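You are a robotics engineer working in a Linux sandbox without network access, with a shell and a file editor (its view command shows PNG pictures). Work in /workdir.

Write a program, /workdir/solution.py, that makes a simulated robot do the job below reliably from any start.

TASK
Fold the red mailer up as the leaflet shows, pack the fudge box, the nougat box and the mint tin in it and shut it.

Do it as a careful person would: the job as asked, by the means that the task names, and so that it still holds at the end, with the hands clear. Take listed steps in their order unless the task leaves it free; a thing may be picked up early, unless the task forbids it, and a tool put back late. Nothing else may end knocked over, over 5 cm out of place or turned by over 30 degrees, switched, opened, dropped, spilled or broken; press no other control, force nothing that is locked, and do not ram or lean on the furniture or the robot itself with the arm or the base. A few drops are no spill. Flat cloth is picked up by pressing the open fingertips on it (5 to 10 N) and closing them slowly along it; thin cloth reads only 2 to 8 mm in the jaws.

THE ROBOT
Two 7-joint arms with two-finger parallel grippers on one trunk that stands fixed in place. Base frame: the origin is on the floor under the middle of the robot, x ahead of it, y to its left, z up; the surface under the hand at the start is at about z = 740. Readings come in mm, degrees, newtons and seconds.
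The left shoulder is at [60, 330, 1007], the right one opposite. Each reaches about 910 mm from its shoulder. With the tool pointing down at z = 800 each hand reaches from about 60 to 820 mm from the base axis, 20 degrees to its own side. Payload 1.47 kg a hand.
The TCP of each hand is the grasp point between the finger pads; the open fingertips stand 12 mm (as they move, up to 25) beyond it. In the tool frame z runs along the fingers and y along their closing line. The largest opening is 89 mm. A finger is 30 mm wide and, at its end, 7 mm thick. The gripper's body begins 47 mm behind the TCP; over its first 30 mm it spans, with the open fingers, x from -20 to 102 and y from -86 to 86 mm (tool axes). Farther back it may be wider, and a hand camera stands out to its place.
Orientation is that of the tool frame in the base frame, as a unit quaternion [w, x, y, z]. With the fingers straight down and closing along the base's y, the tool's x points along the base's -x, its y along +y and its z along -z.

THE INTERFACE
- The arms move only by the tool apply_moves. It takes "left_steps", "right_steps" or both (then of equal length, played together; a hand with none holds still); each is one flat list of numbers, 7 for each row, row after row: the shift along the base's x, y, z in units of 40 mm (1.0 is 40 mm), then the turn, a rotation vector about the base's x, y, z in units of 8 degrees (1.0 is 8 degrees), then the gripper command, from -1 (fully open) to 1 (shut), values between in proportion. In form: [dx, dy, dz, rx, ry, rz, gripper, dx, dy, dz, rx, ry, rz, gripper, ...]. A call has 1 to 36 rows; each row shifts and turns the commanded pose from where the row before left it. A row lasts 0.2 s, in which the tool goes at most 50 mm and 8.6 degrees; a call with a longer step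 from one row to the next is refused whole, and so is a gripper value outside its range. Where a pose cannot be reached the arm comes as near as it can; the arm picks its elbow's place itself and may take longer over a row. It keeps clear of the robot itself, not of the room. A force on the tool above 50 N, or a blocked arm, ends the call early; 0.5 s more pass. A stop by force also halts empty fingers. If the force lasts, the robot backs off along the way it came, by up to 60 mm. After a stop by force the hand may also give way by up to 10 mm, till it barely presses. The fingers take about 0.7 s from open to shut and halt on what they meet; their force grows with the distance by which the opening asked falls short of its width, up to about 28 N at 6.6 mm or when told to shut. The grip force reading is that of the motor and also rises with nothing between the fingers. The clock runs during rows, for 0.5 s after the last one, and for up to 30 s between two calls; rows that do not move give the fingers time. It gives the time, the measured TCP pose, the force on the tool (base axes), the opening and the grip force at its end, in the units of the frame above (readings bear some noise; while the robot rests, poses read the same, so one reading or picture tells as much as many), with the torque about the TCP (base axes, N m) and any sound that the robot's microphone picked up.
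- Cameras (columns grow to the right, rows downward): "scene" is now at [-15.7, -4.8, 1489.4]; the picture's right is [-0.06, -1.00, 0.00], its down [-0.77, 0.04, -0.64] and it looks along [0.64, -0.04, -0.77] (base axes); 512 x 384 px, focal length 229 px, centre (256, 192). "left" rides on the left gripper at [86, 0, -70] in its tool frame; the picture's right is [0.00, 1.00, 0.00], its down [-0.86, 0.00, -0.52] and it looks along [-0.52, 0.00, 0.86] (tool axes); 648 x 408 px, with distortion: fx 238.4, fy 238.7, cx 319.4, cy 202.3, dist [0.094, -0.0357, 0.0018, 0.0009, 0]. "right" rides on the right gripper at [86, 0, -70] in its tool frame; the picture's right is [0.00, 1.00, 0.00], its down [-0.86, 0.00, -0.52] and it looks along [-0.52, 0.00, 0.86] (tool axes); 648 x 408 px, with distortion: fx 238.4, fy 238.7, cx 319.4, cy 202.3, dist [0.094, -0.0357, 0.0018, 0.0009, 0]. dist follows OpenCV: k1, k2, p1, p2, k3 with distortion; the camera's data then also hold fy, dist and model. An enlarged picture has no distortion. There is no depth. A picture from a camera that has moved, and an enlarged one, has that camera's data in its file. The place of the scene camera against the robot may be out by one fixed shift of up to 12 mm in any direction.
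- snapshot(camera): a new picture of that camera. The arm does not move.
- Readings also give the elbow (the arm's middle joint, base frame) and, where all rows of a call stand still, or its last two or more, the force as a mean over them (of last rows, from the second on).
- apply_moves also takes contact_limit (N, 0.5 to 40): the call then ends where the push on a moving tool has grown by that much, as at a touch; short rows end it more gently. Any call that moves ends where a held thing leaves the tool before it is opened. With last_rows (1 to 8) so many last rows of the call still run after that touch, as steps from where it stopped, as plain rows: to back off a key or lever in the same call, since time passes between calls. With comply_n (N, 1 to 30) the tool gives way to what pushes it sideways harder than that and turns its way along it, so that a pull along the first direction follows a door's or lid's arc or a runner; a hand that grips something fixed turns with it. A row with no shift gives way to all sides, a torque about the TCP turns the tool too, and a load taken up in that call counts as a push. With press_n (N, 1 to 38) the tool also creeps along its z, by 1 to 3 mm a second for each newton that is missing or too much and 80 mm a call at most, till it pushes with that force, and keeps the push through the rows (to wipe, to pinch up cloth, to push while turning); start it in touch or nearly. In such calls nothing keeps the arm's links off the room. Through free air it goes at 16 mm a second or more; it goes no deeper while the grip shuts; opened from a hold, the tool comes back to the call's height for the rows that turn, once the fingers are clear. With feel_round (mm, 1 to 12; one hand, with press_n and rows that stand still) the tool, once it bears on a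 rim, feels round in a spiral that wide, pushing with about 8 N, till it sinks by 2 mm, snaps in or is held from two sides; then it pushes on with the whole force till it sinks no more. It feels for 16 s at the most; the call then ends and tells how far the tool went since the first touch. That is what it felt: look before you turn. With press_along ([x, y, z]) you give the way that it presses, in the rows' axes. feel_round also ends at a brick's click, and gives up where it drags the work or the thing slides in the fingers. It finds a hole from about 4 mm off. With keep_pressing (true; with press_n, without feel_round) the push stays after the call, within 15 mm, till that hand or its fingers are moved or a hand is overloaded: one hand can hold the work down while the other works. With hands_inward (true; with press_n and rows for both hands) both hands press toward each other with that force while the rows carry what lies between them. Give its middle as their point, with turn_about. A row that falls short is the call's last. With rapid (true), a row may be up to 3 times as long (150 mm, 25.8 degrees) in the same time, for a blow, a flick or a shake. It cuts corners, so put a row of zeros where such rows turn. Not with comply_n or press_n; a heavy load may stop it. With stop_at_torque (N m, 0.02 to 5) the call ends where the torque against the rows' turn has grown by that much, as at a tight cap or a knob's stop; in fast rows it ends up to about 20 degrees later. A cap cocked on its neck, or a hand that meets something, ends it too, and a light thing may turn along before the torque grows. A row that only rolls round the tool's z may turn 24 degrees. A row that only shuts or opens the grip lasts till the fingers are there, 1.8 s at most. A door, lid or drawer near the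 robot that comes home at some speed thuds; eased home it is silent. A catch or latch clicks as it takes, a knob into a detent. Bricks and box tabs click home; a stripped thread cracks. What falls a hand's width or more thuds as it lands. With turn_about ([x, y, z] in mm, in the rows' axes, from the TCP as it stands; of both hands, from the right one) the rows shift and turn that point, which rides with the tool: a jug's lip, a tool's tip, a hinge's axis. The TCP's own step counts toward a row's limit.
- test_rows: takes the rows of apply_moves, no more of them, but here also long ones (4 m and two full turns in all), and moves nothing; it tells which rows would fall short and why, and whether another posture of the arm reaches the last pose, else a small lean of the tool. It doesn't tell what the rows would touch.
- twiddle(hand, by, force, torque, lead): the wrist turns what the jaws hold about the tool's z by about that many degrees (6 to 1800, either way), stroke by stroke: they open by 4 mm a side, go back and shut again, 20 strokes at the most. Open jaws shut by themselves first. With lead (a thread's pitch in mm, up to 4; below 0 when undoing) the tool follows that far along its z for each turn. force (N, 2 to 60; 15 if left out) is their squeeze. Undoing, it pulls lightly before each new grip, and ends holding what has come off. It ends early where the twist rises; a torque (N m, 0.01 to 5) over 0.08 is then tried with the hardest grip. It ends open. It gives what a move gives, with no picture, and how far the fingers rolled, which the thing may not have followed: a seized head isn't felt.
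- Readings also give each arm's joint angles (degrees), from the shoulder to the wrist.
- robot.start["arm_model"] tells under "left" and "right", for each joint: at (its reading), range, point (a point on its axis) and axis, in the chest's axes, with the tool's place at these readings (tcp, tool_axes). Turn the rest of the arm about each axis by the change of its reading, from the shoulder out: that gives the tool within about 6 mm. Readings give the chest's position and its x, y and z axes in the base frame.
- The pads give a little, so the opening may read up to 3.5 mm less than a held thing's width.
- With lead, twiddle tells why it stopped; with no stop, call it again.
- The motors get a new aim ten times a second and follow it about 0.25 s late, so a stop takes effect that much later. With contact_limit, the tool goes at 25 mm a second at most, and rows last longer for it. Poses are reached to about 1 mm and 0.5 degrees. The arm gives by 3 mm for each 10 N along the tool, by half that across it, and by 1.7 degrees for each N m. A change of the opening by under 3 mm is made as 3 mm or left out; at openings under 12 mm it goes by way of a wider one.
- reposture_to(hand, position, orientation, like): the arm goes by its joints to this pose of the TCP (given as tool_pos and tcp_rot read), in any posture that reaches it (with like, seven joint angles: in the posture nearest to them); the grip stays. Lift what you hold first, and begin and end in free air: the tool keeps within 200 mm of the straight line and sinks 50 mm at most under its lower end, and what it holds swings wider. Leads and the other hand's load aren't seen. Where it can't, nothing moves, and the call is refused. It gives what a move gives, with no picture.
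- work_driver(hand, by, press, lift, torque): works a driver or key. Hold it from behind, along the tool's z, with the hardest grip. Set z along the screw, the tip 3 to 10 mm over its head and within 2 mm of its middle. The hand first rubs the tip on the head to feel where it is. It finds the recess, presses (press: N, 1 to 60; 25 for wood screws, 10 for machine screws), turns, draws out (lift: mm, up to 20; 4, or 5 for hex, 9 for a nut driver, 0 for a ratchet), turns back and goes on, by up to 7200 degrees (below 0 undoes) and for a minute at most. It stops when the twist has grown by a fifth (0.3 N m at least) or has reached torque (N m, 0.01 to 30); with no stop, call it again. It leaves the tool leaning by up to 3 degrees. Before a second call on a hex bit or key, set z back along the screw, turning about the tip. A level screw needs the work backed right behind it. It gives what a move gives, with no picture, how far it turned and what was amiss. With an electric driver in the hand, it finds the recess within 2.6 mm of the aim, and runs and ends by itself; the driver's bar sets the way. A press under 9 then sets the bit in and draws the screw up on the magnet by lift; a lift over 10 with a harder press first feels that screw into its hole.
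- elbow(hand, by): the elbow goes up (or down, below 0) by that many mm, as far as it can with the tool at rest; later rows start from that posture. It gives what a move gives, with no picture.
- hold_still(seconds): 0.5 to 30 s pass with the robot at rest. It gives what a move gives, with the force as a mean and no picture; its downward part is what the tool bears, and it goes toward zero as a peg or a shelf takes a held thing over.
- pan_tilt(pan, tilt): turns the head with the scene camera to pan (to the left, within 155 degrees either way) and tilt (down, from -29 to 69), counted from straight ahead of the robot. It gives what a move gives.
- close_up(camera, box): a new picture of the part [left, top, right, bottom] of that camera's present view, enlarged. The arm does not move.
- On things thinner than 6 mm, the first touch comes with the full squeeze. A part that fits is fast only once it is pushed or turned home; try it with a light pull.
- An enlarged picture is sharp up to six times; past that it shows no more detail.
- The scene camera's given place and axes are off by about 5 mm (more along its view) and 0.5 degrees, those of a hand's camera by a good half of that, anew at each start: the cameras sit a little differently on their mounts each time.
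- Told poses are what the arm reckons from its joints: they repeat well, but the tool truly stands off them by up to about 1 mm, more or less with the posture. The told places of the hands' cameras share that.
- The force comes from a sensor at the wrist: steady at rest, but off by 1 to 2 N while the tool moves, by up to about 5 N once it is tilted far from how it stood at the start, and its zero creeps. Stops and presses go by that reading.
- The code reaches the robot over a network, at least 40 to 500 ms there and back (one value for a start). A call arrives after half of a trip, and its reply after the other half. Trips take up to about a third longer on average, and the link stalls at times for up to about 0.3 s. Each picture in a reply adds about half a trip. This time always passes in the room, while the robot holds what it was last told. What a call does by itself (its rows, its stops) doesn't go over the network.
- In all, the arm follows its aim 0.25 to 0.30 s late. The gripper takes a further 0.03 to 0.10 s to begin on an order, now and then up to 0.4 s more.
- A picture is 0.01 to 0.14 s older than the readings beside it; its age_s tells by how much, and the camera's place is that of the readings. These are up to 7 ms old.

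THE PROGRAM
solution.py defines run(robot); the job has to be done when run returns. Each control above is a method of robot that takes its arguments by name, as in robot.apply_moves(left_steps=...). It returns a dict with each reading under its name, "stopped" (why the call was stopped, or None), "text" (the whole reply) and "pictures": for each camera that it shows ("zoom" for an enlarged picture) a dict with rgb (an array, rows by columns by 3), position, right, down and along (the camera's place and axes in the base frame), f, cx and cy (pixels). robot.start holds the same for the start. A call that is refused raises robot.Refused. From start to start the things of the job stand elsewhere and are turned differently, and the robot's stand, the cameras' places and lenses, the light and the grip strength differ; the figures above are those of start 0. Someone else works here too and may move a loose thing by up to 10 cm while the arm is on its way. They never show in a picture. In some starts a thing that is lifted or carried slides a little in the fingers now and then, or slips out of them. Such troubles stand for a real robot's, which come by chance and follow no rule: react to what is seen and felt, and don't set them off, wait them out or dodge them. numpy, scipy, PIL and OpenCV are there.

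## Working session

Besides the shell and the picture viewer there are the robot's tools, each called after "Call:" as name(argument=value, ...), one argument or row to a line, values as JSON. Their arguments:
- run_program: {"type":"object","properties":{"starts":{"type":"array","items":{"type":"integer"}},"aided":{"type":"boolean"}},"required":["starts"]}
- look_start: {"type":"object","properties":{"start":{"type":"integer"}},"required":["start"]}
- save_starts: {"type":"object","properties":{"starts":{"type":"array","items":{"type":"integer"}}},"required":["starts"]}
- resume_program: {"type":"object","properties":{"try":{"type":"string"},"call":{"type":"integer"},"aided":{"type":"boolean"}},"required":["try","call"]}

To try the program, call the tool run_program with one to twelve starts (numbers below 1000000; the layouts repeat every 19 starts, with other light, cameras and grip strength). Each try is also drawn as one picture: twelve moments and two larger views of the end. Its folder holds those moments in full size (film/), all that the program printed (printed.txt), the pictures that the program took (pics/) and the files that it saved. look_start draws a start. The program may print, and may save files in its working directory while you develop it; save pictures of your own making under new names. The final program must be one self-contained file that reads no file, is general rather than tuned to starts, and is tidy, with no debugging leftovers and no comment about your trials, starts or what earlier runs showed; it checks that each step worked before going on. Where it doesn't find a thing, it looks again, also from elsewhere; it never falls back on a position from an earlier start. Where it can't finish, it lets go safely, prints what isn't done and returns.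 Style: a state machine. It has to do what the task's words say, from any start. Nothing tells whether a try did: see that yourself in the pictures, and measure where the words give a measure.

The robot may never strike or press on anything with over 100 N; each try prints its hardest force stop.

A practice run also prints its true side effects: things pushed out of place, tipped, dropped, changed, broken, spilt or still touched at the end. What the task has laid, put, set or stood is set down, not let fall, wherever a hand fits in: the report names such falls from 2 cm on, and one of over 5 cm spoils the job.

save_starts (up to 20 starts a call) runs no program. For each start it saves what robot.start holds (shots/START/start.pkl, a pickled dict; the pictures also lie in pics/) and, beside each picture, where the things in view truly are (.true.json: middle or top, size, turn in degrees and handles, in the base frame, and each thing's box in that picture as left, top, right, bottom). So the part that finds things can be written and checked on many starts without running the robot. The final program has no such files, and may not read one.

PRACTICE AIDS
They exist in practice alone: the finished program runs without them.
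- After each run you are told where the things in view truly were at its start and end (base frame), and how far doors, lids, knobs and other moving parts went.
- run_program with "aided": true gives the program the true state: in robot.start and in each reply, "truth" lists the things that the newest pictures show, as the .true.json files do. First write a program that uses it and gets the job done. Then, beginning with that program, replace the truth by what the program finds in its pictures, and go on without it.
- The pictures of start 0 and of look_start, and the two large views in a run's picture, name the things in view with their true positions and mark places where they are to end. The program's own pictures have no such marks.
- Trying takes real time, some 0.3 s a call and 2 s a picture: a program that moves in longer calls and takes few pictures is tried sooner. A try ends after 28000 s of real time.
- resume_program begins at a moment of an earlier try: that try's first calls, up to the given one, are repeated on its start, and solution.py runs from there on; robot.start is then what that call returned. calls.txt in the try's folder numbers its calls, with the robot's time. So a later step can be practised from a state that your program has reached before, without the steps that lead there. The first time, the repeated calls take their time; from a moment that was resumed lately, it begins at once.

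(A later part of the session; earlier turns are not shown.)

Call:
run_program(
  starts=[101,102,103,104,105,106,107,108,109,110],
  aided=false,
)

```text
start 101: the program ran to its end; ended at 781 s after 400 calls; force stops 0; side effects: none; picture: runs/053_start101/film.png
truly, at the start (base frame, mm): red mailer middle [401.0, 128.0, 741.0], turned -112.0 degrees; fudge box middle [401.0, -189.0, 750.0], turned -92.0 degrees; red mailer inside top [405.0, 126.0, 743.0], turned -112.0 degrees; nougat box middle [439.0, 406.0, 749.0], turned -97.0 degrees; mint tin middle [473.0, -203.0, 749.0], turned -75.0 degrees; red mailer left front ear middle [372.0, 253.0, 741.0], turned to -0.0 degrees (shut 90.0, open 0.0); red mailer left outer wall middle [445.0, 237.0, 741.0], turned to -0.0 degrees (shut 90.0, open 0.0); red mailer left wall top middle [458.0, 267.0, 741.0], turned to -0.0 degrees (shut 90.0, open 0.0); red mailer right lid wing middle [503.0, -19.0, 741.0], turned to 0.0 degrees (shut 90.0, open 0.0); red mailer left inner wall middle [469.0, 296.0, 741.0], turned to -0.0 degrees (shut 90.0, open 0.0); red mailer right back ear middle [431.0, 3.0, 741.0], turned to 0.0 degrees (shut 90.0, open 0.0); red mailer front wall middle [332.0, 156.0, 741.0], turned to 0.0 degrees (shut 90.0, open 0.0); red mailer left back ear middle [509.0, 198.0, 741.0], turned to 0.0 degrees (shut 90.0, open 0.0); red mailer right inner wall middle [334.0, -40.0, 741.0], turned to -0.0 degrees (shut 90.0, open 0.0); red mailer right wall top middle [345.0, -11.0, 741.0], turned to -0.0 degrees (shut 90.0, open 0.0); red mailer right outer wall middle [357.0, 19.0, 741.0], turned to -0.0 degrees (shut 90.0, open 0.0)
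truly, at the end (base frame, mm): red mailer left wall top middle [480.0, 190.0, 799.0], turned to 94.2 degrees (shut 90.0, open 0.0); red mailer right wall top middle [480.0, 20.0, 799.0], turned to 93.8 degrees (shut 90.0, open 0.0); red mailer left outer wall middle [480.0, 194.0, 771.0], turned to 89.5 degrees (shut 90.0, open 0.0); red mailer right outer wall middle [480.0, 17.0, 771.0], turned to 89.5 degrees (shut 90.0, open 0.0); red mailer left inner wall middle [480.0, 186.0, 771.0], turned to 85.1 degrees (shut 90.0, open 0.0); red mailer left lid wing middle [482.0, 180.0, 777.0], turned to 95.3 degrees (shut 90.0, open 0.0); red mailer right lid wing middle [482.0, 30.0, 777.0], turned to 94.2 degrees (shut 90.0, open 0.0); red mailer right inner wall middle [480.0, 24.0, 771.0], turned to 85.5 degrees (shut 90.0, open 0.0); red mailer lid middle [481.0, 105.0, 797.0], turned to 91.5 degrees (shut 90.0, open 0.0); red mailer front wall middle [433.0, 105.0, 770.0], turned to 89.2 degrees (shut 90.0, open 0.0); red mailer tuck flap middle [436.0, 105.0, 770.0], turned to 88.0 degrees (shut 90.0, open 0.0); red mailer back wall middle [526.0, 105.0, 771.0], turned to 91.2 degrees (shut 90.0, open 0.0); mailer leaflet middle [784.0, 163.0, 873.0], turned -90.0 degrees
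truly, parts that move: red mailer left front ear turns from 90 (shut) to 0 (open) degrees: -0 at the start, -3.9 to 148.9 on the way, 89.4 at the end; red mailer left outer wall turns from 90 (shut) to 0 (open) degrees: -0 at the start, -0 to 90.5 on the way, 89.5 at the end; red mailer left wall top turns from 90 (shut) to 0 (open) degrees: -0 at the start, -0 to 99.5 on the way, 94.2 at the end; red mailer right lid wing turns from 90 (shut) to 0 (open) degrees: 0 at the start, -0.4 to 162.1 on the way, 94.2 at the end; red mailer left inner wall turns from 90 (shut) to 0 (open) degrees: -0 at the start, -0 to 109.8 on the way, 85.1 at the end; red mailer right back ear turns from 90 (shut) to 0 (open) degrees: 0 at the start, -27.8 to 151 on the way, 89.4 at the end; red mailer front wall turns from 90 (shut) to 0 (open) degrees: 0 at the start, 0 to 136.6 on the way, 89.2 at the end; red mailer left back ear turns from 90 (shut) to 0 (open) degrees: 0 at the start, -27.8 to 150.2 on the way, 89.4 at the end
The mailer is folded, packed and shut.

start 102: the program ran to its end; ended at 828 s after 392 calls; force stops 0; side effects: none; picture: runs/053_start102/film.png
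truly, at the start (base frame, mm): red mailer middle [529.0, 65.0, 741.0], turned -79.0 degrees; fudge box middle [484.0, -205.0, 750.0], turned -111.0 degrees; red mailer inside top [533.0, 66.0, 743.0], turned -79.0 degrees; nougat box middle [534.0, 370.0, 749.0], turned 127.0 degrees; mint tin middle [576.0, -227.0, 749.0], turned -102.0 degrees; red mailer left front ear middle [436.0, 155.0, 741.0], turned to -0.0 degrees (shut 90.0, open 0.0); red mailer left outer wall middle [507.0, 181.0, 741.0], turned to -0.0 degrees (shut 90.0, open 0.0); red mailer left wall top middle [501.0, 213.0, 741.0], turned to -0.0 degrees (shut 90.0, open 0.0); red mailer left inner wall middle [495.0, 244.0, 741.0], turned to -0.0 degrees (shut 90.0, open 0.0); red mailer right front ear middle [476.0, -52.0, 741.0], turned to -0.0 degrees (shut 90.0, open 0.0); red mailer front wall middle [455.0, 51.0, 741.0], turned to 0.0 degrees (shut 90.0, open 0.0); red mailer right inner wall middle [563.0, -113.0, 741.0], turned to -0.0 degrees (shut 90.0, open 0.0); red mailer right wall top middle [557.0, -82.0, 741.0], turned to -0.0 degrees (shut 90.0, open 0.0); red mailer left back ear middle [582.0, 182.0, 741.0], turned to 0.0 degrees (shut 90.0, open 0.0); red mailer right outer wall middle [551.0, -50.0, 741.0], turned to -0.0 degrees (shut 90.0, open 0.0); red mailer back wall middle [603.0, 80.0, 741.0], turned to -0.0 degrees (shut 90.0, open 0.0)
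truly, at the end (base frame, mm): red mailer left wall top middle [466.0, 165.0, 799.0], turned to 94.2 degrees (shut 90.0, open 0.0); red mailer right wall top middle [468.0, -5.0, 799.0], turned to 94.0 degrees (shut 90.0, open 0.0); red mailer left outer wall middle [466.0, 169.0, 771.0], turned to 89.5 degrees (shut 90.0, open 0.0); red mailer right outer wall middle [468.0, -8.0, 771.0], turned to 89.5 degrees (shut 90.0, open 0.0); red mailer left lid wing middle [468.0, 156.0, 777.0], turned to 94.5 degrees (shut 90.0, open 0.0); red mailer left inner wall middle [466.0, 162.0, 771.0], turned to 85.1 degrees (shut 90.0, open 0.0); red mailer right lid wing middle [469.0, 5.0, 777.0], turned to 93.5 degrees (shut 90.0, open 0.0); red mailer right inner wall middle [468.0, -1.0, 771.0], turned to 85.3 degrees (shut 90.0, open 0.0); red mailer lid middle [467.0, 80.0, 797.0], turned to 91.5 degrees (shut 90.0, open 0.0); red mailer front wall middle [420.0, 80.0, 770.0], turned to 89.2 degrees (shut 90.0, open 0.0); red mailer tuck flap middle [423.0, 80.0, 770.0], turned to 88.1 degrees (shut 90.0, open 0.0); red mailer back wall middle [513.0, 81.0, 771.0], turned to 91.2 degrees (shut 90.0, open 0.0)
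truly, parts that move: red mailer left front ear turns from 90 (shut) to 0 (open) degrees: -0 at the start, -2.9 to 149.1 on the way, 89.4 at the end; red mailer left outer wall turns from 90 (shut) to 0 (open) degrees: -0 at the start, -0 to 90.5 on the way, 89.5 at the end; red mailer left wall top turns from 90 (shut) to 0 (open) degrees: -0 at the start, -0 to 99.3 on the way, 94.2 at the end; red mailer left inner wall turns from 90 (shut) to 0 (open) degrees: -0 at the start, -0 to 109.2 on the way, 85.1 at the end; red mailer right front ear turns from 90 (shut) to 0 (open) degrees: -0 at the start, -2.9 to 150.1 on the way, 89.4 at the end; red mailer front wall turns from 90 (shut) to 0 (open) degrees: 0 at the start, 0 to 135.9 on the way, 89.2 at the end; red mailer right inner wall turns from 90 (shut) to 0 (open) degrees: -0 at the start, -0 to 109.2 on the way, 85.3 at the end; red mailer right wall top turns from 90 (shut) to 0 (open) degrees: -0 at the start, -0.2 to 99.3 on the way, 94 at the end
The mailer is folded, packed and shut.

start 103: the program ran to its end; ended at 748 s after 402 calls; force stops 0; side effects: none; picture: runs/053_start103/film.png
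truly, at the start (base frame, mm): red mailer middle [439.0, 17.0, 741.0], turned -86.0 degrees; fudge box middle [455.0, -304.0, 750.0], turned -104.0 degrees; red mailer inside top [443.0, 17.0, 743.0], turned -86.0 degrees; nougat box middle [525.0, 245.0, 749.0], turned -11.0 degrees; mint tin middle [522.0, -293.0, 749.0], turned -88.0 degrees; red mailer left outer wall middle [430.0, 134.0, 741.0], turned to -0.0 degrees (shut 90.0, open 0.0); red mailer left wall top middle [428.0, 167.0, 741.0], turned to -0.0 degrees (shut 90.0, open 0.0); red mailer left inner wall middle [426.0, 198.0, 741.0], turned to -0.0 degrees (shut 90.0, open 0.0); red mailer left back ear middle [505.0, 127.0, 741.0], turned to 0.0 degrees (shut 90.0, open 0.0); red mailer left front ear middle [358.0, 116.0, 741.0], turned to -0.0 degrees (shut 90.0, open 0.0); red mailer right inner wall middle [453.0, -164.0, 741.0], turned to -0.0 degrees (shut 90.0, open 0.0); red mailer back wall middle [515.0, 23.0, 741.0], turned to -0.0 degrees (shut 90.0, open 0.0); red mailer left lid wing middle [581.0, 126.0, 741.0], turned to 0.0 degrees (shut 90.0, open 0.0); red mailer front wall middle [364.0, 11.0, 741.0], turned to 0.0 degrees (shut 90.0, open 0.0); red mailer right wall top middle [451.0, -132.0, 741.0], turned to -0.0 degrees (shut 90.0, open 0.0); red mailer lid middle [588.0, 28.0, 741.0], turned to -0.0 degrees (shut 90.0, open 0.0)
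truly, at the end (base frame, mm): red mailer middle [455.0, -21.0, 741.0], turned -90.0 degrees; fudge box middle [455.0, -304.0, 750.0], turned -104.0 degrees; red mailer inside top [459.0, -21.0, 743.0], turned -90.0 degrees; nougat box middle [525.0, 245.0, 749.0], turned -11.0 degrees; mint tin middle [522.0, -293.0, 749.0], turned -88.0 degrees; red mailer right lid wing middle [502.0, -119.0, 844.0], turned to 0.9 degrees (shut 90.0, open 0.0); red mailer left lid wing middle [503.0, 77.0, 844.0], turned to 0.1 degrees (shut 90.0, open 0.0); red mailer right wall top middle [455.0, -106.0, 799.0], turned to 93.9 degrees (shut 90.0, open 0.0); red mailer left wall top middle [455.0, 65.0, 799.0], turned to 94.3 degrees (shut 90.0, open 0.0); red mailer tuck flap middle [502.0, -21.0, 915.0], turned to 1.2 degrees (shut 90.0, open 0.0); red mailer right outer wall middle [455.0, -109.0, 771.0], turned to 89.5 degrees (shut 90.0, open 0.0); red mailer left front ear middle [429.0, 64.0, 769.0], turned to 89.4 degrees (shut 90.0, open 0.0); red mailer right inner wall middle [455.0, -102.0, 771.0], turned to 85.4 degrees (shut 90.0, open 0.0); red mailer left inner wall middle [455.0, 61.0, 771.0], turned to 85.0 degrees (shut 90.0, open 0.0); red mailer left back ear middle [482.0, 64.0, 769.0], turned to 89.4 degrees (shut 90.0, open 0.0); red mailer lid middle [503.0, -21.0, 844.0], turned to 0.3 degrees (shut 90.0, open 0.0)
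truly, parts that move: red mailer left outer wall turns from 90 (shut) to 0 (open) degrees: -0 at the start, -0 to 90.4 on the way, 89.5 at the end; red mailer left wall top turns from 90 (shut) to 0 (open) degrees: -0 at the start, -0.3 to 99.3 on the way, 94.3 at the end; red mailer left inner wall turns from 90 (shut) to 0 (open) degrees: -0 at the start, -0 to 106.4 on the way, 85 at the end; red mailer left back ear turns from 90 (shut) to 0 (open) degrees: 0 at the start, -27.8 to 148 on the way, 89.4 at the end; red mailer left front ear turns from 90 (shut) to 0 (open) degrees: -0 at the start, -2.8 to 148.8 on the way, 89.4 at the end; red mailer right inner wall turns from 90 (shut) to 0 (open) degrees: -0 at the start, -0 to 109.2 on the way, 85.4 at the end; red mailer back wall turns from 90 (shut) to 0 (open) degrees: -0 at the start, -1 to 148.1 on the way, 89.4 at the end; red mailer left lid wing turns from 90 (shut) to 0 (open) degrees: 0 at the start, 0 to 0.1 on the way, 0.1 at the end
pack: the fudge box is not to be seen
pack: the fudge box is not to be seen
pack: the fudge box is not to be seen
pack: the fudge box is not to be seen
pack: the fudge box is not to be seen
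pack: the fudge box is not to be seen
pack: the fudge box is not to be seen
pack: the fudge box is not to be seen
pack: the fudge box is not to be seen
pack: the fudge box is not to be seen
pack: the fudge box is not to be seen
pack: the fudge box is not to be seen
Not done: pack and all that follows. The mailer is not shut.

start 104: the program ran to its end; ended at 769 s after 420 calls; force stops 0; side effects: none; picture: runs/053_start104/film.png
truly, at the start (base frame, mm): red mailer middle [544.0, 131.0, 741.0], turned -73.0 degrees; fudge box middle [481.0, -186.0, 750.0], turned -91.0 degrees; red mailer inside top [548.0, 132.0, 743.0], turned -73.0 degrees; nougat box middle [580.0, 400.0, 749.0], turned -35.0 degrees; mint tin middle [604.0, -176.0, 749.0], turned -75.0 degrees; red mailer right front ear middle [505.0, 9.0, 741.0], turned to -0.0 degrees (shut 90.0, open 0.0); red mailer right inner wall middle [599.0, -42.0, 741.0], turned to -0.0 degrees (shut 90.0, open 0.0); red mailer right wall top middle [589.0, -12.0, 741.0], turned to -0.0 degrees (shut 90.0, open 0.0); red mailer right outer wall middle [579.0, 19.0, 741.0], turned to -0.0 degrees (shut 90.0, open 0.0); red mailer front wall middle [472.0, 109.0, 741.0], turned to 0.0 degrees (shut 90.0, open 0.0); red mailer left front ear middle [442.0, 209.0, 741.0], turned to -0.0 degrees (shut 90.0, open 0.0); red mailer right back ear middle [646.0, 53.0, 741.0], turned to 0.0 degrees (shut 90.0, open 0.0); red mailer left inner wall middle [490.0, 304.0, 741.0], turned to -0.0 degrees (shut 90.0, open 0.0); red mailer left wall top middle [499.0, 274.0, 741.0], turned to -0.0 degrees (shut 90.0, open 0.0); red mailer left outer wall middle [509.0, 243.0, 741.0], turned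 to -0.0 degrees (shut 90.0, open 0.0); red mailer back wall middle [616.0, 154.0, 741.0], turned to -0.0 degrees (shut 90.0, open 0.0)
truly, at the end (base frame, mm): red mailer left wall top middle [476.0, 197.0, 799.0], turned to 94.3 degrees (shut 90.0, open 0.0); red mailer right wall top middle [475.0, 27.0, 799.0], turned to 94.0 degrees (shut 90.0, open 0.0); red mailer left outer wall middle [476.0, 200.0, 771.0], turned to 89.5 degrees (shut 90.0, open 0.0); red mailer right outer wall middle [475.0, 23.0, 771.0], turned to 89.5 degrees (shut 90.0, open 0.0); red mailer left inner wall middle [476.0, 193.0, 771.0], turned to 85.0 degrees (shut 90.0, open 0.0); red mailer left lid wing middle [478.0, 187.0, 777.0], turned to 95.1 degrees (shut 90.0, open 0.0); red mailer right inner wall middle [475.0, 31.0, 771.0], turned to 85.2 degrees (shut 90.0, open 0.0); red mailer right lid wing middle [477.0, 37.0, 777.0], turned to 95.1 degrees (shut 90.0, open 0.0); red mailer lid middle [476.0, 112.0, 797.0], turned to 91.5 degrees (shut 90.0, open 0.0); red mailer front wall middle [429.0, 112.0, 770.0], turned to 89.2 degrees (shut 90.0, open 0.0); red mailer tuck flap middle [432.0, 112.0, 770.0], turned to 88.0 degrees (shut 90.0, open 0.0); red mailer back wall middle [522.0, 112.0, 771.0], turned to 91.2 degrees (shut 90.0, open 0.0)
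truly, parts that move: red mailer right front ear turns from 90 (shut) to 0 (open) degrees: -0 at the start, -2 to 149.7 on the way, 89.4 at the end; red mailer right inner wall turns from 90 (shut) to 0 (open) degrees: -0 at the start, -0 to 109.3 on the way, 85.2 at the end; red mailer right wall top turns from 90 (shut) to 0 (open) degrees: -0 at the start, -0.3 to 98.7 on the way, 94 at the end; red mailer right outer wall turns from 90 (shut) to 0 (open) degrees: -0 at the start, -0 to 90.4 on the way, 89.5 at the end; red mailer front wall turns from 90 (shut) to 0 (open) degrees: 0 at the start, 0 to 135.4 on the way, 89.2 at the end; red mailer left front ear turns from 90 (shut) to 0 (open) degrees: -0 at the start, -2 to 148.4 on the way, 89.4 at the end; red mailer right back ear turns from 90 (shut) to 0 (open) degrees: 0 at the start, -27.8 to 154 on the way, 89.4 at the end; red mailer left inner wall turns from 90 (shut) to 0 (open) degrees: -0 at the start, -0 to 106.2 on the way, 85 at the end
pack: the mint tin is not in the jaws
pack: the mint tin is not in the jaws
The mailer is folded, packed and shut.

start 105: the program ran to its end; ended at 778 s after 380 calls; force stops 0; side effects: none; picture: runs/053_start105/film.png
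truly, at the start (base frame, mm): red mailer middle [569.0, 166.0, 741.0], turned -64.0 degrees; fudge box middle [525.0, -186.0, 750.0], turned -83.0 degrees; red mailer inside top [573.0, 168.0, 743.0], turned -64.0 degrees; nougat box middle [571.0, 409.0, 749.0], turned -44.0 degrees; mint tin middle [631.0, -201.0, 749.0], turned -87.0 degrees; red mailer left front ear middle [457.0, 229.0, 741.0], turned to -0.0 degrees (shut 90.0, open 0.0); red mailer left outer wall middle [518.0, 272.0, 741.0], turned to -0.0 degrees (shut 90.0, open 0.0); red mailer left wall top middle [504.0, 301.0, 741.0], turned to -0.0 degrees (shut 90.0, open 0.0); red mailer left inner wall middle [491.0, 330.0, 741.0], turned to -0.0 degrees (shut 90.0, open 0.0); red mailer front wall middle [501.0, 134.0, 741.0], turned to 0.0 degrees (shut 90.0, open 0.0); red mailer left back ear middle [590.0, 293.0, 741.0], turned to 0.0 degrees (shut 90.0, open 0.0); red mailer back wall middle [637.0, 199.0, 741.0], turned to -0.0 degrees (shut 90.0, open 0.0); red mailer left lid wing middle [661.0, 319.0, 741.0], turned to 0.0 degrees (shut 90.0, open 0.0); red mailer right front ear middle [548.0, 40.0, 741.0], turned to -0.0 degrees (shut 90.0, open 0.0); red mailer lid middle [704.0, 231.0, 741.0], turned to -0.0 degrees (shut 90.0, open 0.0); red mailer right outer wall middle [620.0, 60.0, 741.0], turned to -0.0 degrees (shut 90.0, open 0.0)
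truly, at the end (base frame, mm): red mailer left wall top middle [484.0, 198.0, 799.0], turned to 94.2 degrees (shut 90.0, open 0.0); red mailer right wall top middle [486.0, 27.0, 799.0], turned to 93.0 degrees (shut 90.0, open 0.0); red mailer left outer wall middle [484.0, 201.0, 771.0], turned to 89.5 degrees (shut 90.0, open 0.0); red mailer right outer wall middle [486.0, 24.0, 771.0], turned to 89.5 degrees (shut 90.0, open 0.0); red mailer left inner wall middle [484.0, 194.0, 771.0], turned to 85.1 degrees (shut 90.0, open 0.0); red mailer left lid wing middle [486.0, 187.0, 777.0], turned to 95.5 degrees (shut 90.0, open 0.0); red mailer right inner wall middle [486.0, 31.0, 771.0], turned to 86.3 degrees (shut 90.0, open 0.0); red mailer right lid wing middle [487.0, 37.0, 777.0], turned to 94.4 degrees (shut 90.0, open 0.0); red mailer lid middle [485.0, 112.0, 797.0], turned to 91.5 degrees (shut 90.0, open 0.0); red mailer front wall middle [438.0, 112.0, 770.0], turned to 89.2 degrees (shut 90.0, open 0.0); red mailer tuck flap middle [441.0, 112.0, 770.0], turned to 88.0 degrees (shut 90.0, open 0.0); red mailer back wall middle [531.0, 113.0, 771.0], turned to 91.2 degrees (shut 90.0, open 0.0)
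truly, parts that move: red mailer left front ear turns from 90 (shut) to 0 (open) degrees: -0 at the start, -1.5 to 149.5 on the way, 89.4 at the end; red mailer left outer wall turns from 90 (shut) to 0 (open) degrees: -0 at the start, -0 to 90.4 on the way, 89.5 at the end; red mailer left wall top turns from 90 (shut) to 0 (open) degrees: -0 at the start, -0 to 99.3 on the way, 94.2 at the end; red mailer left inner wall turns from 90 (shut) to 0 (open) degrees: -0 at the start, -0.1 to 109.1 on the way, 85.1 at the end; red mailer front wall turns from 90 (shut) to 0 (open) degrees: 0 at the start, 0 to 135.1 on the way, 89.2 at the end; red mailer left back ear turns from 90 (shut) to 0 (open) degrees: 0 at the start, -26.9 to 147.9 on the way, 89.4 at the end; red mailer back wall turns from 90 (shut) to 0 (open) degrees: -0 at the start, -1.2 to 147.5 on the way, 91.2 at the end; red mailer left lid wing turns from 90 (shut) to 0 (open) degrees: 0 at the start, -1.5 to 163.2 on the way, 95.5 at the end
The mailer is folded, packed and shut.

start 106: the program ran to its end; ended at 821 s after 394 calls; force stops 0; side effects: none; picture: runs/053_start106/film.png
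truly, at the start (base frame, mm): red mailer middle [409.0, 70.0, 741.0], turned -67.0 degrees; fudge box middle [411.0, -195.0, 750.0], turned -106.0 degrees; red mailer inside top [413.0, 71.0, 743.0], turned -67.0 degrees; nougat box middle [438.0, 388.0, 749.0], turned 122.0 degrees; mint tin middle [487.0, -201.0, 749.0], turned -96.0 degrees; red mailer left back ear middle [436.0, 195.0, 741.0], turned to 0.0 degrees (shut 90.0, open 0.0); red mailer right inner wall middle [479.0, -97.0, 741.0], turned to -0.0 degrees (shut 90.0, open 0.0); red mailer right wall top middle [467.0, -68.0, 741.0], turned to -0.0 degrees (shut 90.0, open 0.0); red mailer left lid wing middle [508.0, 218.0, 741.0], turned to 0.0 degrees (shut 90.0, open 0.0); red mailer right outer wall middle [455.0, -39.0, 741.0], turned to -0.0 degrees (shut 90.0, open 0.0); red mailer left outer wall middle [363.0, 178.0, 741.0], turned to -0.0 degrees (shut 90.0, open 0.0); red mailer left wall top middle [351.0, 208.0, 741.0], turned to -0.0 degrees (shut 90.0, open 0.0); red mailer right front ear middle [382.0, -56.0, 741.0], turned to -0.0 degrees (shut 90.0, open 0.0); red mailer left inner wall middle [338.0, 237.0, 741.0], turned to -0.0 degrees (shut 90.0, open 0.0); red mailer back wall middle [479.0, 99.0, 741.0], turned to -0.0 degrees (shut 90.0, open 0.0); red mailer lid middle [547.0, 128.0, 741.0], turned to -0.0 degrees (shut 90.0, open 0.0)
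truly, at the end (base frame, mm): red mailer right wall top middle [469.0, 8.0, 799.0], turned to 94.5 degrees (shut 90.0, open 0.0); red mailer left wall top middle [474.0, 178.0, 799.0], turned to 94.1 degrees (shut 90.0, open 0.0); red mailer right outer wall middle [469.0, 5.0, 771.0], turned to 89.5 degrees (shut 90.0, open 0.0); red mailer left outer wall middle [474.0, 182.0, 771.0], turned to 89.5 degrees (shut 90.0, open 0.0); red mailer right lid wing middle [471.0, 18.0, 777.0], turned to 94.4 degrees (shut 90.0, open 0.0); red mailer right inner wall middle [469.0, 12.0, 771.0], turned to 84.7 degrees (shut 90.0, open 0.0); red mailer left inner wall middle [474.0, 175.0, 771.0], turned to 85.1 degrees (shut 90.0, open 0.0); red mailer left lid wing middle [476.0, 168.0, 777.0], turned to 94.8 degrees (shut 90.0, open 0.0); red mailer lid middle [472.0, 93.0, 797.0], turned to 91.5 degrees (shut 90.0, open 0.0); red mailer front wall middle [425.0, 95.0, 770.0], turned to 89.2 degrees (shut 90.0, open 0.0); red mailer tuck flap middle [428.0, 95.0, 770.0], turned to 88.0 degrees (shut 90.0, open 0.0); red mailer back wall middle [518.0, 92.0, 771.0], turned to 91.2 degrees (shut 90.0, open 0.0); mailer leaflet middle [784.0, 73.0, 873.0], turned -87.0 degrees
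truly, parts that move: red mailer left back ear turns from 90 (shut) to 0 (open) degrees: 0 at the start, -35.1 to 148.5 on the way, 89.4 at the end; red mailer right inner wall turns from 90 (shut) to 0 (open) degrees: -0 at the start, -0 to 109.5 on the way, 84.7 at the end; red mailer right wall top turns from 90 (shut) to 0 (open) degrees: -0 at the start, -0.3 to 98.8 on the way, 94.5 at the end; red mailer left lid wing turns from 90 (shut) to 0 (open) degrees: 0 at the start, -0.1 to 162.2 on the way, 94.8 at the end; red mailer right outer wall turns from 90 (shut) to 0 (open) degrees: -0 at the start, -0 to 90.5 on the way, 89.5 at the end; red mailer left outer wall turns from 90 (shut) to 0 (open) degrees: -0 at the start, -0 to 90.5 on the way, 89.5 at the end; red mailer left wall top turns from 90 (shut) to 0 (open) degrees: -0 at the start, -0 to 99.1 on the way, 94.1 at the end; red mailer right front ear turns from 90 (shut) to 0 (open) degrees: -0 at the start, -3.8 to 151 on the way, 89.4 at the end
The mailer is folded, packed and shut.

start 107: the program ran to its end; ended at 875 s after 453 calls; force stops 0; side effects: none; picture: runs/053_start107/film.png
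truly, at the start (base frame, mm): red mailer middle [567.0, -141.0, 741.0], turned -75.0 degrees; fudge box middle [555.0, -413.0, 750.0], turned -98.0 degrees; red mailer inside top [570.0, -140.0, 743.0], turned -75.0 degrees; nougat box middle [607.0, 143.0, 749.0], turned -82.0 degrees; mint tin middle [623.0, -404.0, 749.0], turned -103.0 degrees; red mailer left inner wall middle [519.0, 34.0, 741.0], turned to -0.0 degrees (shut 90.0, open 0.0); red mailer left wall top middle [528.0, 3.0, 741.0], turned to -0.0 degrees (shut 90.0, open 0.0); red mailer right front ear middle [522.0, -262.0, 741.0], turned to -0.0 degrees (shut 90.0, open 0.0); red mailer left outer wall middle [536.0, -28.0, 741.0], turned to -0.0 degrees (shut 90.0, open 0.0); red mailer left front ear middle [468.0, -59.0, 741.0], turned to -0.0 degrees (shut 90.0, open 0.0); red mailer right wall top middle [606.0, -286.0, 741.0], turned to -0.0 degrees (shut 90.0, open 0.0); red mailer right inner wall middle [614.0, -316.0, 741.0], turned to -0.0 degrees (shut 90.0, open 0.0); red mailer right outer wall middle [597.0, -255.0, 741.0], turned to -0.0 degrees (shut 90.0, open 0.0); red mailer left back ear middle [611.0, -21.0, 741.0], turned to 0.0 degrees (shut 90.0, open 0.0); red mailer front wall middle [494.0, -161.0, 741.0], turned to 0.0 degrees (shut 90.0, open 0.0); red mailer left lid wing middle [685.0, -8.0, 741.0], turned to 0.0 degrees (shut 90.0, open 0.0)
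truly, at the end (base frame, mm): red mailer left wall top middle [483.0, -47.0, 799.0], turned to 94.8 degrees (shut 90.0, open 0.0); red mailer right wall top middle [480.0, -217.0, 799.0], turned to 94.2 degrees (shut 90.0, open 0.0); red mailer right outer wall middle [480.0, -221.0, 771.0], turned to 89.5 degrees (shut 90.0, open 0.0); red mailer left outer wall middle [483.0, -44.0, 771.0], turned to 89.5 degrees (shut 90.0, open 0.0); red mailer left lid wing middle [484.0, -57.0, 777.0], turned to 94.7 degrees (shut 90.0, open 0.0); red mailer left inner wall middle [483.0, -51.0, 771.0], turned to 84.5 degrees (shut 90.0, open 0.0); red mailer right inner wall middle [480.0, -214.0, 771.0], turned to 85.1 degrees (shut 90.0, open 0.0); red mailer right lid wing middle [482.0, -207.0, 777.0], turned to 95.4 degrees (shut 90.0, open 0.0); red mailer lid middle [482.0, -132.0, 797.0], turned to 91.5 degrees (shut 90.0, open 0.0); red mailer front wall middle [434.0, -131.0, 770.0], turned to 89.2 degrees (shut 90.0, open 0.0); red mailer tuck flap middle [437.0, -131.0, 770.0], turned to 88.1 degrees (shut 90.0, open 0.0); red mailer back wall middle [527.0, -133.0, 771.0], turned to 91.2 degrees (shut 90.0, open 0.0)
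truly, parts that move: red mailer left inner wall turns from 90 (shut) to 0 (open) degrees: -0 at the start, -0 to 106.6 on the way, 84.5 at the end; red mailer left wall top turns from 90 (shut) to 0 (open) degrees: -0 at the start, -0.2 to 99.6 on the way, 94.8 at the end; red mailer right front ear turns from 90 (shut) to 0 (open) degrees: -0 at the start, -1.8 to 150.5 on the way, 89.4 at the end; red mailer left outer wall turns from 90 (shut) to 0 (open) degrees: -0 at the start, -0.1 to 90.4 on the way, 89.5 at the end; red mailer left front ear turns from 90 (shut) to 0 (open) degrees: -0 at the start, -1.8 to 151.4 on the way, 89.4 at the end; red mailer right wall top turns from 90 (shut) to 0 (open) degrees: -0 at the start, -0 to 96.9 on the way, 94.2 at the end; red mailer right inner wall turns from 90 (shut) to 0 (open) degrees: -0 at the start, -0.1 to 110.2 on the way, 85.1 at the end; red mailer right outer wall turns from 90 (shut) to 0 (open) degrees: -0 at the start, -0 to 90.4 on the way, 89.5 at the end
fold right side: the side is not between the fingers
pack: the nougat box is not in the jaws
pack: the mint tin is not in the jaws
The mailer is folded, packed and shut.

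start 108: the program ran to its end; ended at 800 s after 392 calls; force stops 0; side effects: none; picture: runs/053_start108/film.png
truly, at the start (base frame, mm): red mailer middle [495.0, 27.0, 741.0], turned -122.0 degrees; fudge box middle [528.0, -239.0, 750.0], turned -83.0 degrees; red mailer inside top [498.0, 24.0, 743.0], turned -122.0 degrees; nougat box middle [566.0, 282.0, 749.0], turned -47.0 degrees; mint tin middle [598.0, -278.0, 749.0], turned -96.0 degrees; red mailer right lid wing middle [569.0, -136.0, 741.0], turned to 0.0 degrees (shut 90.0, open 0.0); red mailer left front ear middle [489.0, 155.0, 741.0], turned to -0.0 degrees (shut 90.0, open 0.0); red mailer front wall middle [431.0, 67.0, 741.0], turned to 0.0 degrees (shut 90.0, open 0.0); red mailer tuck flap middle [680.0, -91.0, 741.0], turned to -0.0 degrees (shut 90.0, open 0.0); red mailer right back ear middle [501.0, -102.0, 741.0], turned to 0.0 degrees (shut 90.0, open 0.0); red mailer left outer wall middle [558.0, 126.0, 741.0], turned to -0.0 degrees (shut 90.0, open 0.0); red mailer lid middle [621.0, -53.0, 741.0], turned to -0.0 degrees (shut 90.0, open 0.0); red mailer left wall top middle [575.0, 153.0, 741.0], turned to -0.0 degrees (shut 90.0, open 0.0); red mailer left inner wall middle [592.0, 180.0, 741.0], turned to -0.0 degrees (shut 90.0, open 0.0); red mailer right front ear middle [376.0, -23.0, 741.0], turned to -0.0 degrees (shut 90.0, open 0.0); red mailer right inner wall middle [398.0, -127.0, 741.0], turned to -0.0 degrees (shut 90.0, open 0.0)
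truly, at the end (base frame, mm): red mailer left wall top middle [444.0, 104.0, 799.0], turned to 94.1 degrees (shut 90.0, open 0.0); red mailer right wall top middle [443.0, -66.0, 799.0], turned to 94.0 degrees (shut 90.0, open 0.0); red mailer left outer wall middle [444.0, 107.0, 771.0], turned to 89.5 degrees (shut 90.0, open 0.0); red mailer right outer wall middle [443.0, -70.0, 771.0], turned to 89.5 degrees (shut 90.0, open 0.0); red mailer left lid wing middle [446.0, 95.0, 777.0], turned to 93.3 degrees (shut 90.0, open 0.0); red mailer left inner wall middle [444.0, 100.0, 771.0], turned to 85.1 degrees (shut 90.0, open 0.0); red mailer right inner wall middle [443.0, -63.0, 771.0], turned to 85.3 degrees (shut 90.0, open 0.0); red mailer right lid wing middle [444.0, -57.0, 777.0], turned to 94.5 degrees (shut 90.0, open 0.0); red mailer lid middle [444.0, 19.0, 797.0], turned to 91.5 degrees (shut 90.0, open 0.0); red mailer front wall middle [397.0, 19.0, 770.0], turned to 89.2 degrees (shut 90.0, open 0.0); red mailer tuck flap middle [400.0, 19.0, 770.0], turned to 88.0 degrees (shut 90.0, open 0.0); red mailer back wall middle [489.0, 18.0, 771.0], turned to 91.2 degrees (shut 90.0, open 0.0)
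truly, parts that move: red mailer right lid wing turns from 90 (shut) to 0 (open) degrees: 0 at the start, 0 to 162.4 on the way, 94.5 at the end; red mailer left front ear turns from 90 (shut) to 0 (open) degrees: -0 at the start, -2.7 to 150.5 on the way, 89.4 at the end; red mailer front wall turns from 90 (shut) to 0 (open) degrees: 0 at the start, 0 to 135.8 on the way, 89.2 at the end; red mailer tuck flap turns from 90 (shut) to 0 (open) degrees: -0 at the start, -0 to 115.9 on the way, 88 at the end; red mailer right back ear turns from 90 (shut) to 0 (open) degrees: 0 at the start, -29.7 to 150.5 on the way, 89.4 at the end; red mailer left outer wall turns from 90 (shut) to 0 (open) degrees: -0 at the start, -0 to 90.5 on the way, 89.5 at the end; red mailer lid turns from 90 (shut) to 0 (open) degrees: -0 at the start, -0.4 to 91.5 on the way, 91.5 at the end; red mailer left wall top turns from 90 (shut) to 0 (open) degrees: -0 at the start, -0 to 99.4 on the way, 94.1 at the end
The mailer is folded, packed and shut.

start 109: the program ran to its end; ended at 868 s after 402 calls; force stops 1, the hardest at 50 N; side effects: none; picture: runs/053_start109/film.png
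truly, at the start (base frame, mm): red mailer middle [504.0, 36.0, 741.0], turned -57.0 degrees; fudge box middle [441.0, -323.0, 750.0], turned -105.0 degrees; red mailer inside top [508.0, 38.0, 743.0], turned -57.0 degrees; nougat box middle [512.0, 300.0, 749.0], turned -103.0 degrees; mint tin middle [557.0, -292.0, 749.0], turned -65.0 degrees; red mailer left inner wall middle [405.0, 187.0, 741.0], turned to -0.0 degrees (shut 90.0, open 0.0); red mailer left wall top middle [422.0, 161.0, 741.0], turned to -0.0 degrees (shut 90.0, open 0.0); red mailer left outer wall middle [440.0, 134.0, 741.0], turned to -0.0 degrees (shut 90.0, open 0.0); red mailer left back ear middle [508.0, 164.0, 741.0], turned to 0.0 degrees (shut 90.0, open 0.0); red mailer left front ear middle [385.0, 83.0, 741.0], turned to -0.0 degrees (shut 90.0, open 0.0); red mailer left lid wing middle [575.0, 199.0, 741.0], turned to 0.0 degrees (shut 90.0, open 0.0); red mailer back wall middle [568.0, 77.0, 741.0], turned to -0.0 degrees (shut 90.0, open 0.0); red mailer front wall middle [442.0, -6.0, 741.0], turned to 0.0 degrees (shut 90.0, open 0.0); red mailer lid middle [629.0, 118.0, 741.0], turned to -0.0 degrees (shut 90.0, open 0.0); red mailer right front ear middle [501.0, -93.0, 741.0], turned to -0.0 degrees (shut 90.0, open 0.0); red mailer tuck flap middle [688.0, 157.0, 741.0], turned to -0.0 degrees (shut 90.0, open 0.0)
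truly, at the end (base frame, mm): red mailer left wall top middle [447.0, 89.0, 799.0], turned to 94.1 degrees (shut 90.0, open 0.0); red mailer right wall top middle [449.0, -82.0, 799.0], turned to 94.0 degrees (shut 90.0, open 0.0); red mailer left outer wall middle [447.0, 92.0, 771.0], turned to 89.5 degrees (shut 90.0, open 0.0); red mailer right outer wall middle [449.0, -85.0, 771.0], turned to 89.5 degrees (shut 90.0, open 0.0); red mailer left inner wall middle [447.0, 85.0, 771.0], turned to 85.2 degrees (shut 90.0, open 0.0); red mailer left lid wing middle [449.0, 78.0, 777.0], turned to 96.9 degrees (shut 90.0, open 0.0); red mailer right lid wing middle [450.0, -72.0, 777.0], turned to 93.3 degrees (shut 90.0, open 0.0); red mailer right inner wall middle [449.0, -78.0, 771.0], turned to 85.2 degrees (shut 90.0, open 0.0); red mailer lid middle [448.0, 4.0, 797.0], turned to 91.5 degrees (shut 90.0, open 0.0); red mailer front wall middle [401.0, 3.0, 770.0], turned to 89.2 degrees (shut 90.0, open 0.0); red mailer tuck flap middle [404.0, 3.0, 770.0], turned to 88.0 degrees (shut 90.0, open 0.0); red mailer back wall middle [494.0, 4.0, 771.0], turned to 91.2 degrees (shut 90.0, open 0.0)
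truly, parts that move: red mailer left inner wall turns from 90 (shut) to 0 (open) degrees: -0 at the start, -0 to 110.1 on the way, 85.2 at the end; red mailer left wall top turns from 90 (shut) to 0 (open) degrees: -0 at the start, -0 to 99.4 on the way, 94.1 at the end; red mailer left outer wall turns from 90 (shut) to 0 (open) degrees: -0 at the start, -0 to 90.5 on the way, 89.5 at the end; red mailer left back ear turns from 90 (shut) to 0 (open) degrees: 0 at the start, -31.4 to 147.4 on the way, 89.4 at the end; red mailer left front ear turns from 90 (shut) to 0 (open) degrees: -0 at the start, -3.8 to 150.8 on the way, 89.4 at the end; red mailer left lid wing turns from 90 (shut) to 0 (open) degrees: 0 at the start, -0.3 to 166 on the way, 96.9 at the end; red mailer back wall turns from 90 (shut) to 0 (open) degrees: -0 at the start, -1.1 to 149.2 on the way, 91.2 at the end; red mailer front wall turns from 90 (shut) to 0 (open) degrees: 0 at the start, 0 to 136.5 on the way, 89.2 at the end
The mailer is folded, packed and shut.

start 110: the program ran to its end; ended at 762 s after 388 calls; force stops 0; side effects: none; picture: runs/053_start110/film.png
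truly, at the start (base frame, mm): red mailer middle [551.0, 105.0, 741.0], turned -57.0 degrees; fudge box middle [531.0, -244.0, 750.0], turned -72.0 degrees; red mailer inside top [555.0, 107.0, 743.0], turned -57.0 degrees; nougat box middle [610.0, 345.0, 749.0], turned -167.0 degrees; mint tin middle [626.0, -243.0, 749.0], turned -71.0 degrees; red mailer right front ear middle [546.0, -23.0, 741.0], turned to -0.0 degrees (shut 90.0, open 0.0); red mailer front wall middle [488.0, 65.0, 741.0], turned to 0.0 degrees (shut 90.0, open 0.0); red mailer right outer wall middle [615.0, 6.0, 741.0], turned to -0.0 degrees (shut 90.0, open 0.0); red mailer right wall top middle [632.0, -21.0, 741.0], turned to -0.0 degrees (shut 90.0, open 0.0); red mailer left front ear middle [432.0, 154.0, 741.0], turned to -0.0 degrees (shut 90.0, open 0.0); red mailer right inner wall middle [649.0, -47.0, 741.0], turned to -0.0 degrees (shut 90.0, open 0.0); red mailer left outer wall middle [488.0, 204.0, 741.0], turned to -0.0 degrees (shut 90.0, open 0.0); red mailer left wall top middle [470.0, 231.0, 741.0], turned to -0.0 degrees (shut 90.0, open 0.0); red mailer left inner wall middle [453.0, 258.0, 741.0], turned to -0.0 degrees (shut 90.0, open 0.0); red mailer left back ear middle [557.0, 234.0, 741.0], turned to 0.0 degrees (shut 90.0, open 0.0); red mailer back wall middle [615.0, 146.0, 741.0], turned to -0.0 degrees (shut 90.0, open 0.0)
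truly, at the end (base frame, mm): red mailer left wall top middle [492.0, 140.0, 799.0], turned to 94.2 degrees (shut 90.0, open 0.0); red mailer right wall top middle [491.0, -30.0, 799.0], turned to 94.0 degrees (shut 90.0, open 0.0); red mailer left outer wall middle [492.0, 144.0, 771.0], turned to 89.5 degrees (shut 90.0, open 0.0); red mailer right outer wall middle [491.0, -33.0, 771.0], turned to 89.5 degrees (shut 90.0, open 0.0); red mailer left inner wall middle [492.0, 137.0, 771.0], turned to 85.1 degrees (shut 90.0, open 0.0); red mailer left lid wing middle [493.0, 130.0, 777.0], turned to 95.5 degrees (shut 90.0, open 0.0); red mailer right inner wall middle [491.0, -26.0, 771.0], turned to 85.3 degrees (shut 90.0, open 0.0); red mailer right lid wing middle [493.0, -20.0, 777.0], turned to 95.8 degrees (shut 90.0, open 0.0); red mailer lid middle [492.0, 55.0, 797.0], turned to 91.5 degrees (shut 90.0, open 0.0); red mailer front wall middle [445.0, 55.0, 770.0], turned to 89.2 degrees (shut 90.0, open 0.0); red mailer tuck flap middle [448.0, 55.0, 770.0], turned to 88.1 degrees (shut 90.0, open 0.0); red mailer back wall middle [537.0, 55.0, 771.0], turned to 91.2 degrees (shut 90.0, open 0.0)
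truly, parts that move: red mailer right front ear turns from 90 (shut) to 0 (open) degrees: -0 at the start, -2.1 to 147.7 on the way, 89.4 at the end; red mailer front wall turns from 90 (shut) to 0 (open) degrees: 0 at the start, 0 to 135.5 on the way, 89.2 at the end; red mailer right outer wall turns from 90 (shut) to 0 (open) degrees: -0 at the start, -0 to 90.4 on the way, 89.5 at the end; red mailer right wall top turns from 90 (shut) to 0 (open) degrees: -0 at the start, -0.2 to 98.6 on the way, 94 at the end; red mailer left front ear turns from 90 (shut) to 0 (open) degrees: -0 at the start, -2.1 to 151 on the way, 89.4 at the end; red mailer right inner wall turns from 90 (shut) to 0 (open) degrees: -0 at the start, -0 to 109.5 on the way, 85.3 at the end; red mailer left outer wall turns from 90 (shut) to 0 (open) degrees: -0 at the start, -0 to 90.5 on the way, 89.5 at the end; red mailer left wall top turns from 90 (shut) to 0 (open) degrees: -0 at the start, -0 to 99.4 on the way, 94.2 at the end
The mailer is folded, packed and shut.
```

```bash
cd /workdir; ls runs/053_start103 runs/053_start103/pics | head -40; ls runs/053_start103/pics | wc -l; ls runs/053_start103/pics | grep png | tail -30; cat ti.py; cat rv.py
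```

```text
runs/053_start103:
calls.txt
film
film.png
pics
printed.txt
solution.py

runs/053_start103/pics:
000_left.json
000_left.png
000_right.json
000_right.png
000_scene.json
000_scene.png
002_scene.json
002_scene.png
003_left.json
003_left.png
004_right.json
004_right.png
009_left.json
009_left.png
010_right.json
010_right.png
013_left.json
013_left.png
014_right.json
014_right.png
017_left.json
017_left.png
018_right.json
018_right.png
042_left.json
042_left.png
043_right.json
043_right.png
053_left.json
053_left.png
054_right.json
240
382_left.png
383_right.png
385_left.png
386_right.png
390_left.png
391_right.png
396_left.png
397_right.png
399_left.png
400_right.png
403_left.png
404_right.png
409_left.png
410_right.png
413_left.png
414_right.png
417_left.png
418_right.png
423_left.png
424_right.png
426_left.png
427_right.png
430_left.png
431_right.png
438_left.png
439_right.png
441_left.png
442_right.png
445_left.png
446_right.png
"""replay item searches"""
from rv import *
SZ={'fudge box':((74,40,20),None),'mint tin':((60,40,18),GREEN),'nougat box':((76,36,19),BLUE)}
for r in sys.argv[1:]:
  for d in sorted(glob.glob(f'runs/{r}*')):
    for f in sorted(glob.glob(d+'/i_*.pkl'),key=lambda f:int(f.split('_')[-2])):
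        ns,name,around,reach,ok,s,t=pickle.load(open(f,'rb')); it=Item(name,*SZ[name],0); t0=time.time()
        try: V=[view(d[5:],n) for n in ns]
        except Exception as e: print(f,'skip'); continue
        ok2=it.search(V,around,reach); s2=it.state
        e=lambda s:np.array([s['x']-t['centre'][0],s['y']-t['centre'][1],(s['yaw']-t['yaw']+90)%180-90]) if t else '?'
        print(d[5:],ns[-1],name,ok and e(s),ok2 and e(s2),f'{time.time()-t0:.1f}s')
"""load the views of a run by my call numbers"""
from t3 import *
from PIL import Image
def run_views(run):
    d=sorted(glob.glob(f'runs/{run}*'))[0]
    ns=sorted(int(f.split('_')[-1][:-4]) for f in glob.glob(d+'/v_*.pkl'))
    fs=sorted((f for f in glob.glob(d+'/pics/*.png') if not f.split('/')[-1].startswith('000_')),key=lambda f:int(f.split('/')[-1].split('_')[0]))
    return d,ns,fs
def view(run,n):
    d,ns,fs=run_views(run); cam,T,M=pickle.load(open(f'{d}/v_{n}.pkl','rb'))
    f=fs[ns.index(n)]; assert cam in f,(cam,f,len(ns),len(fs))
    j=json.load(open(f[:-4]+'.json')); j['rgb']=np.array(Image.open(f).convert('RGB')); v=View(cam,j); v.file=f; v.truth=T; v.mailer=M; return v
def show(ims,cols=2,name='pics/m.png'):
    h,w=ims[0].shape[:2]; ims=list(ims)+[ims[0]*0]*(-len(ims)%cols)
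    Image.fromarray(np.vstack([np.hstack(ims[k:k+cols]) for k in range(0,len(ims),cols)]).clip(0,255).astype(np.uint8)).save(name)
```

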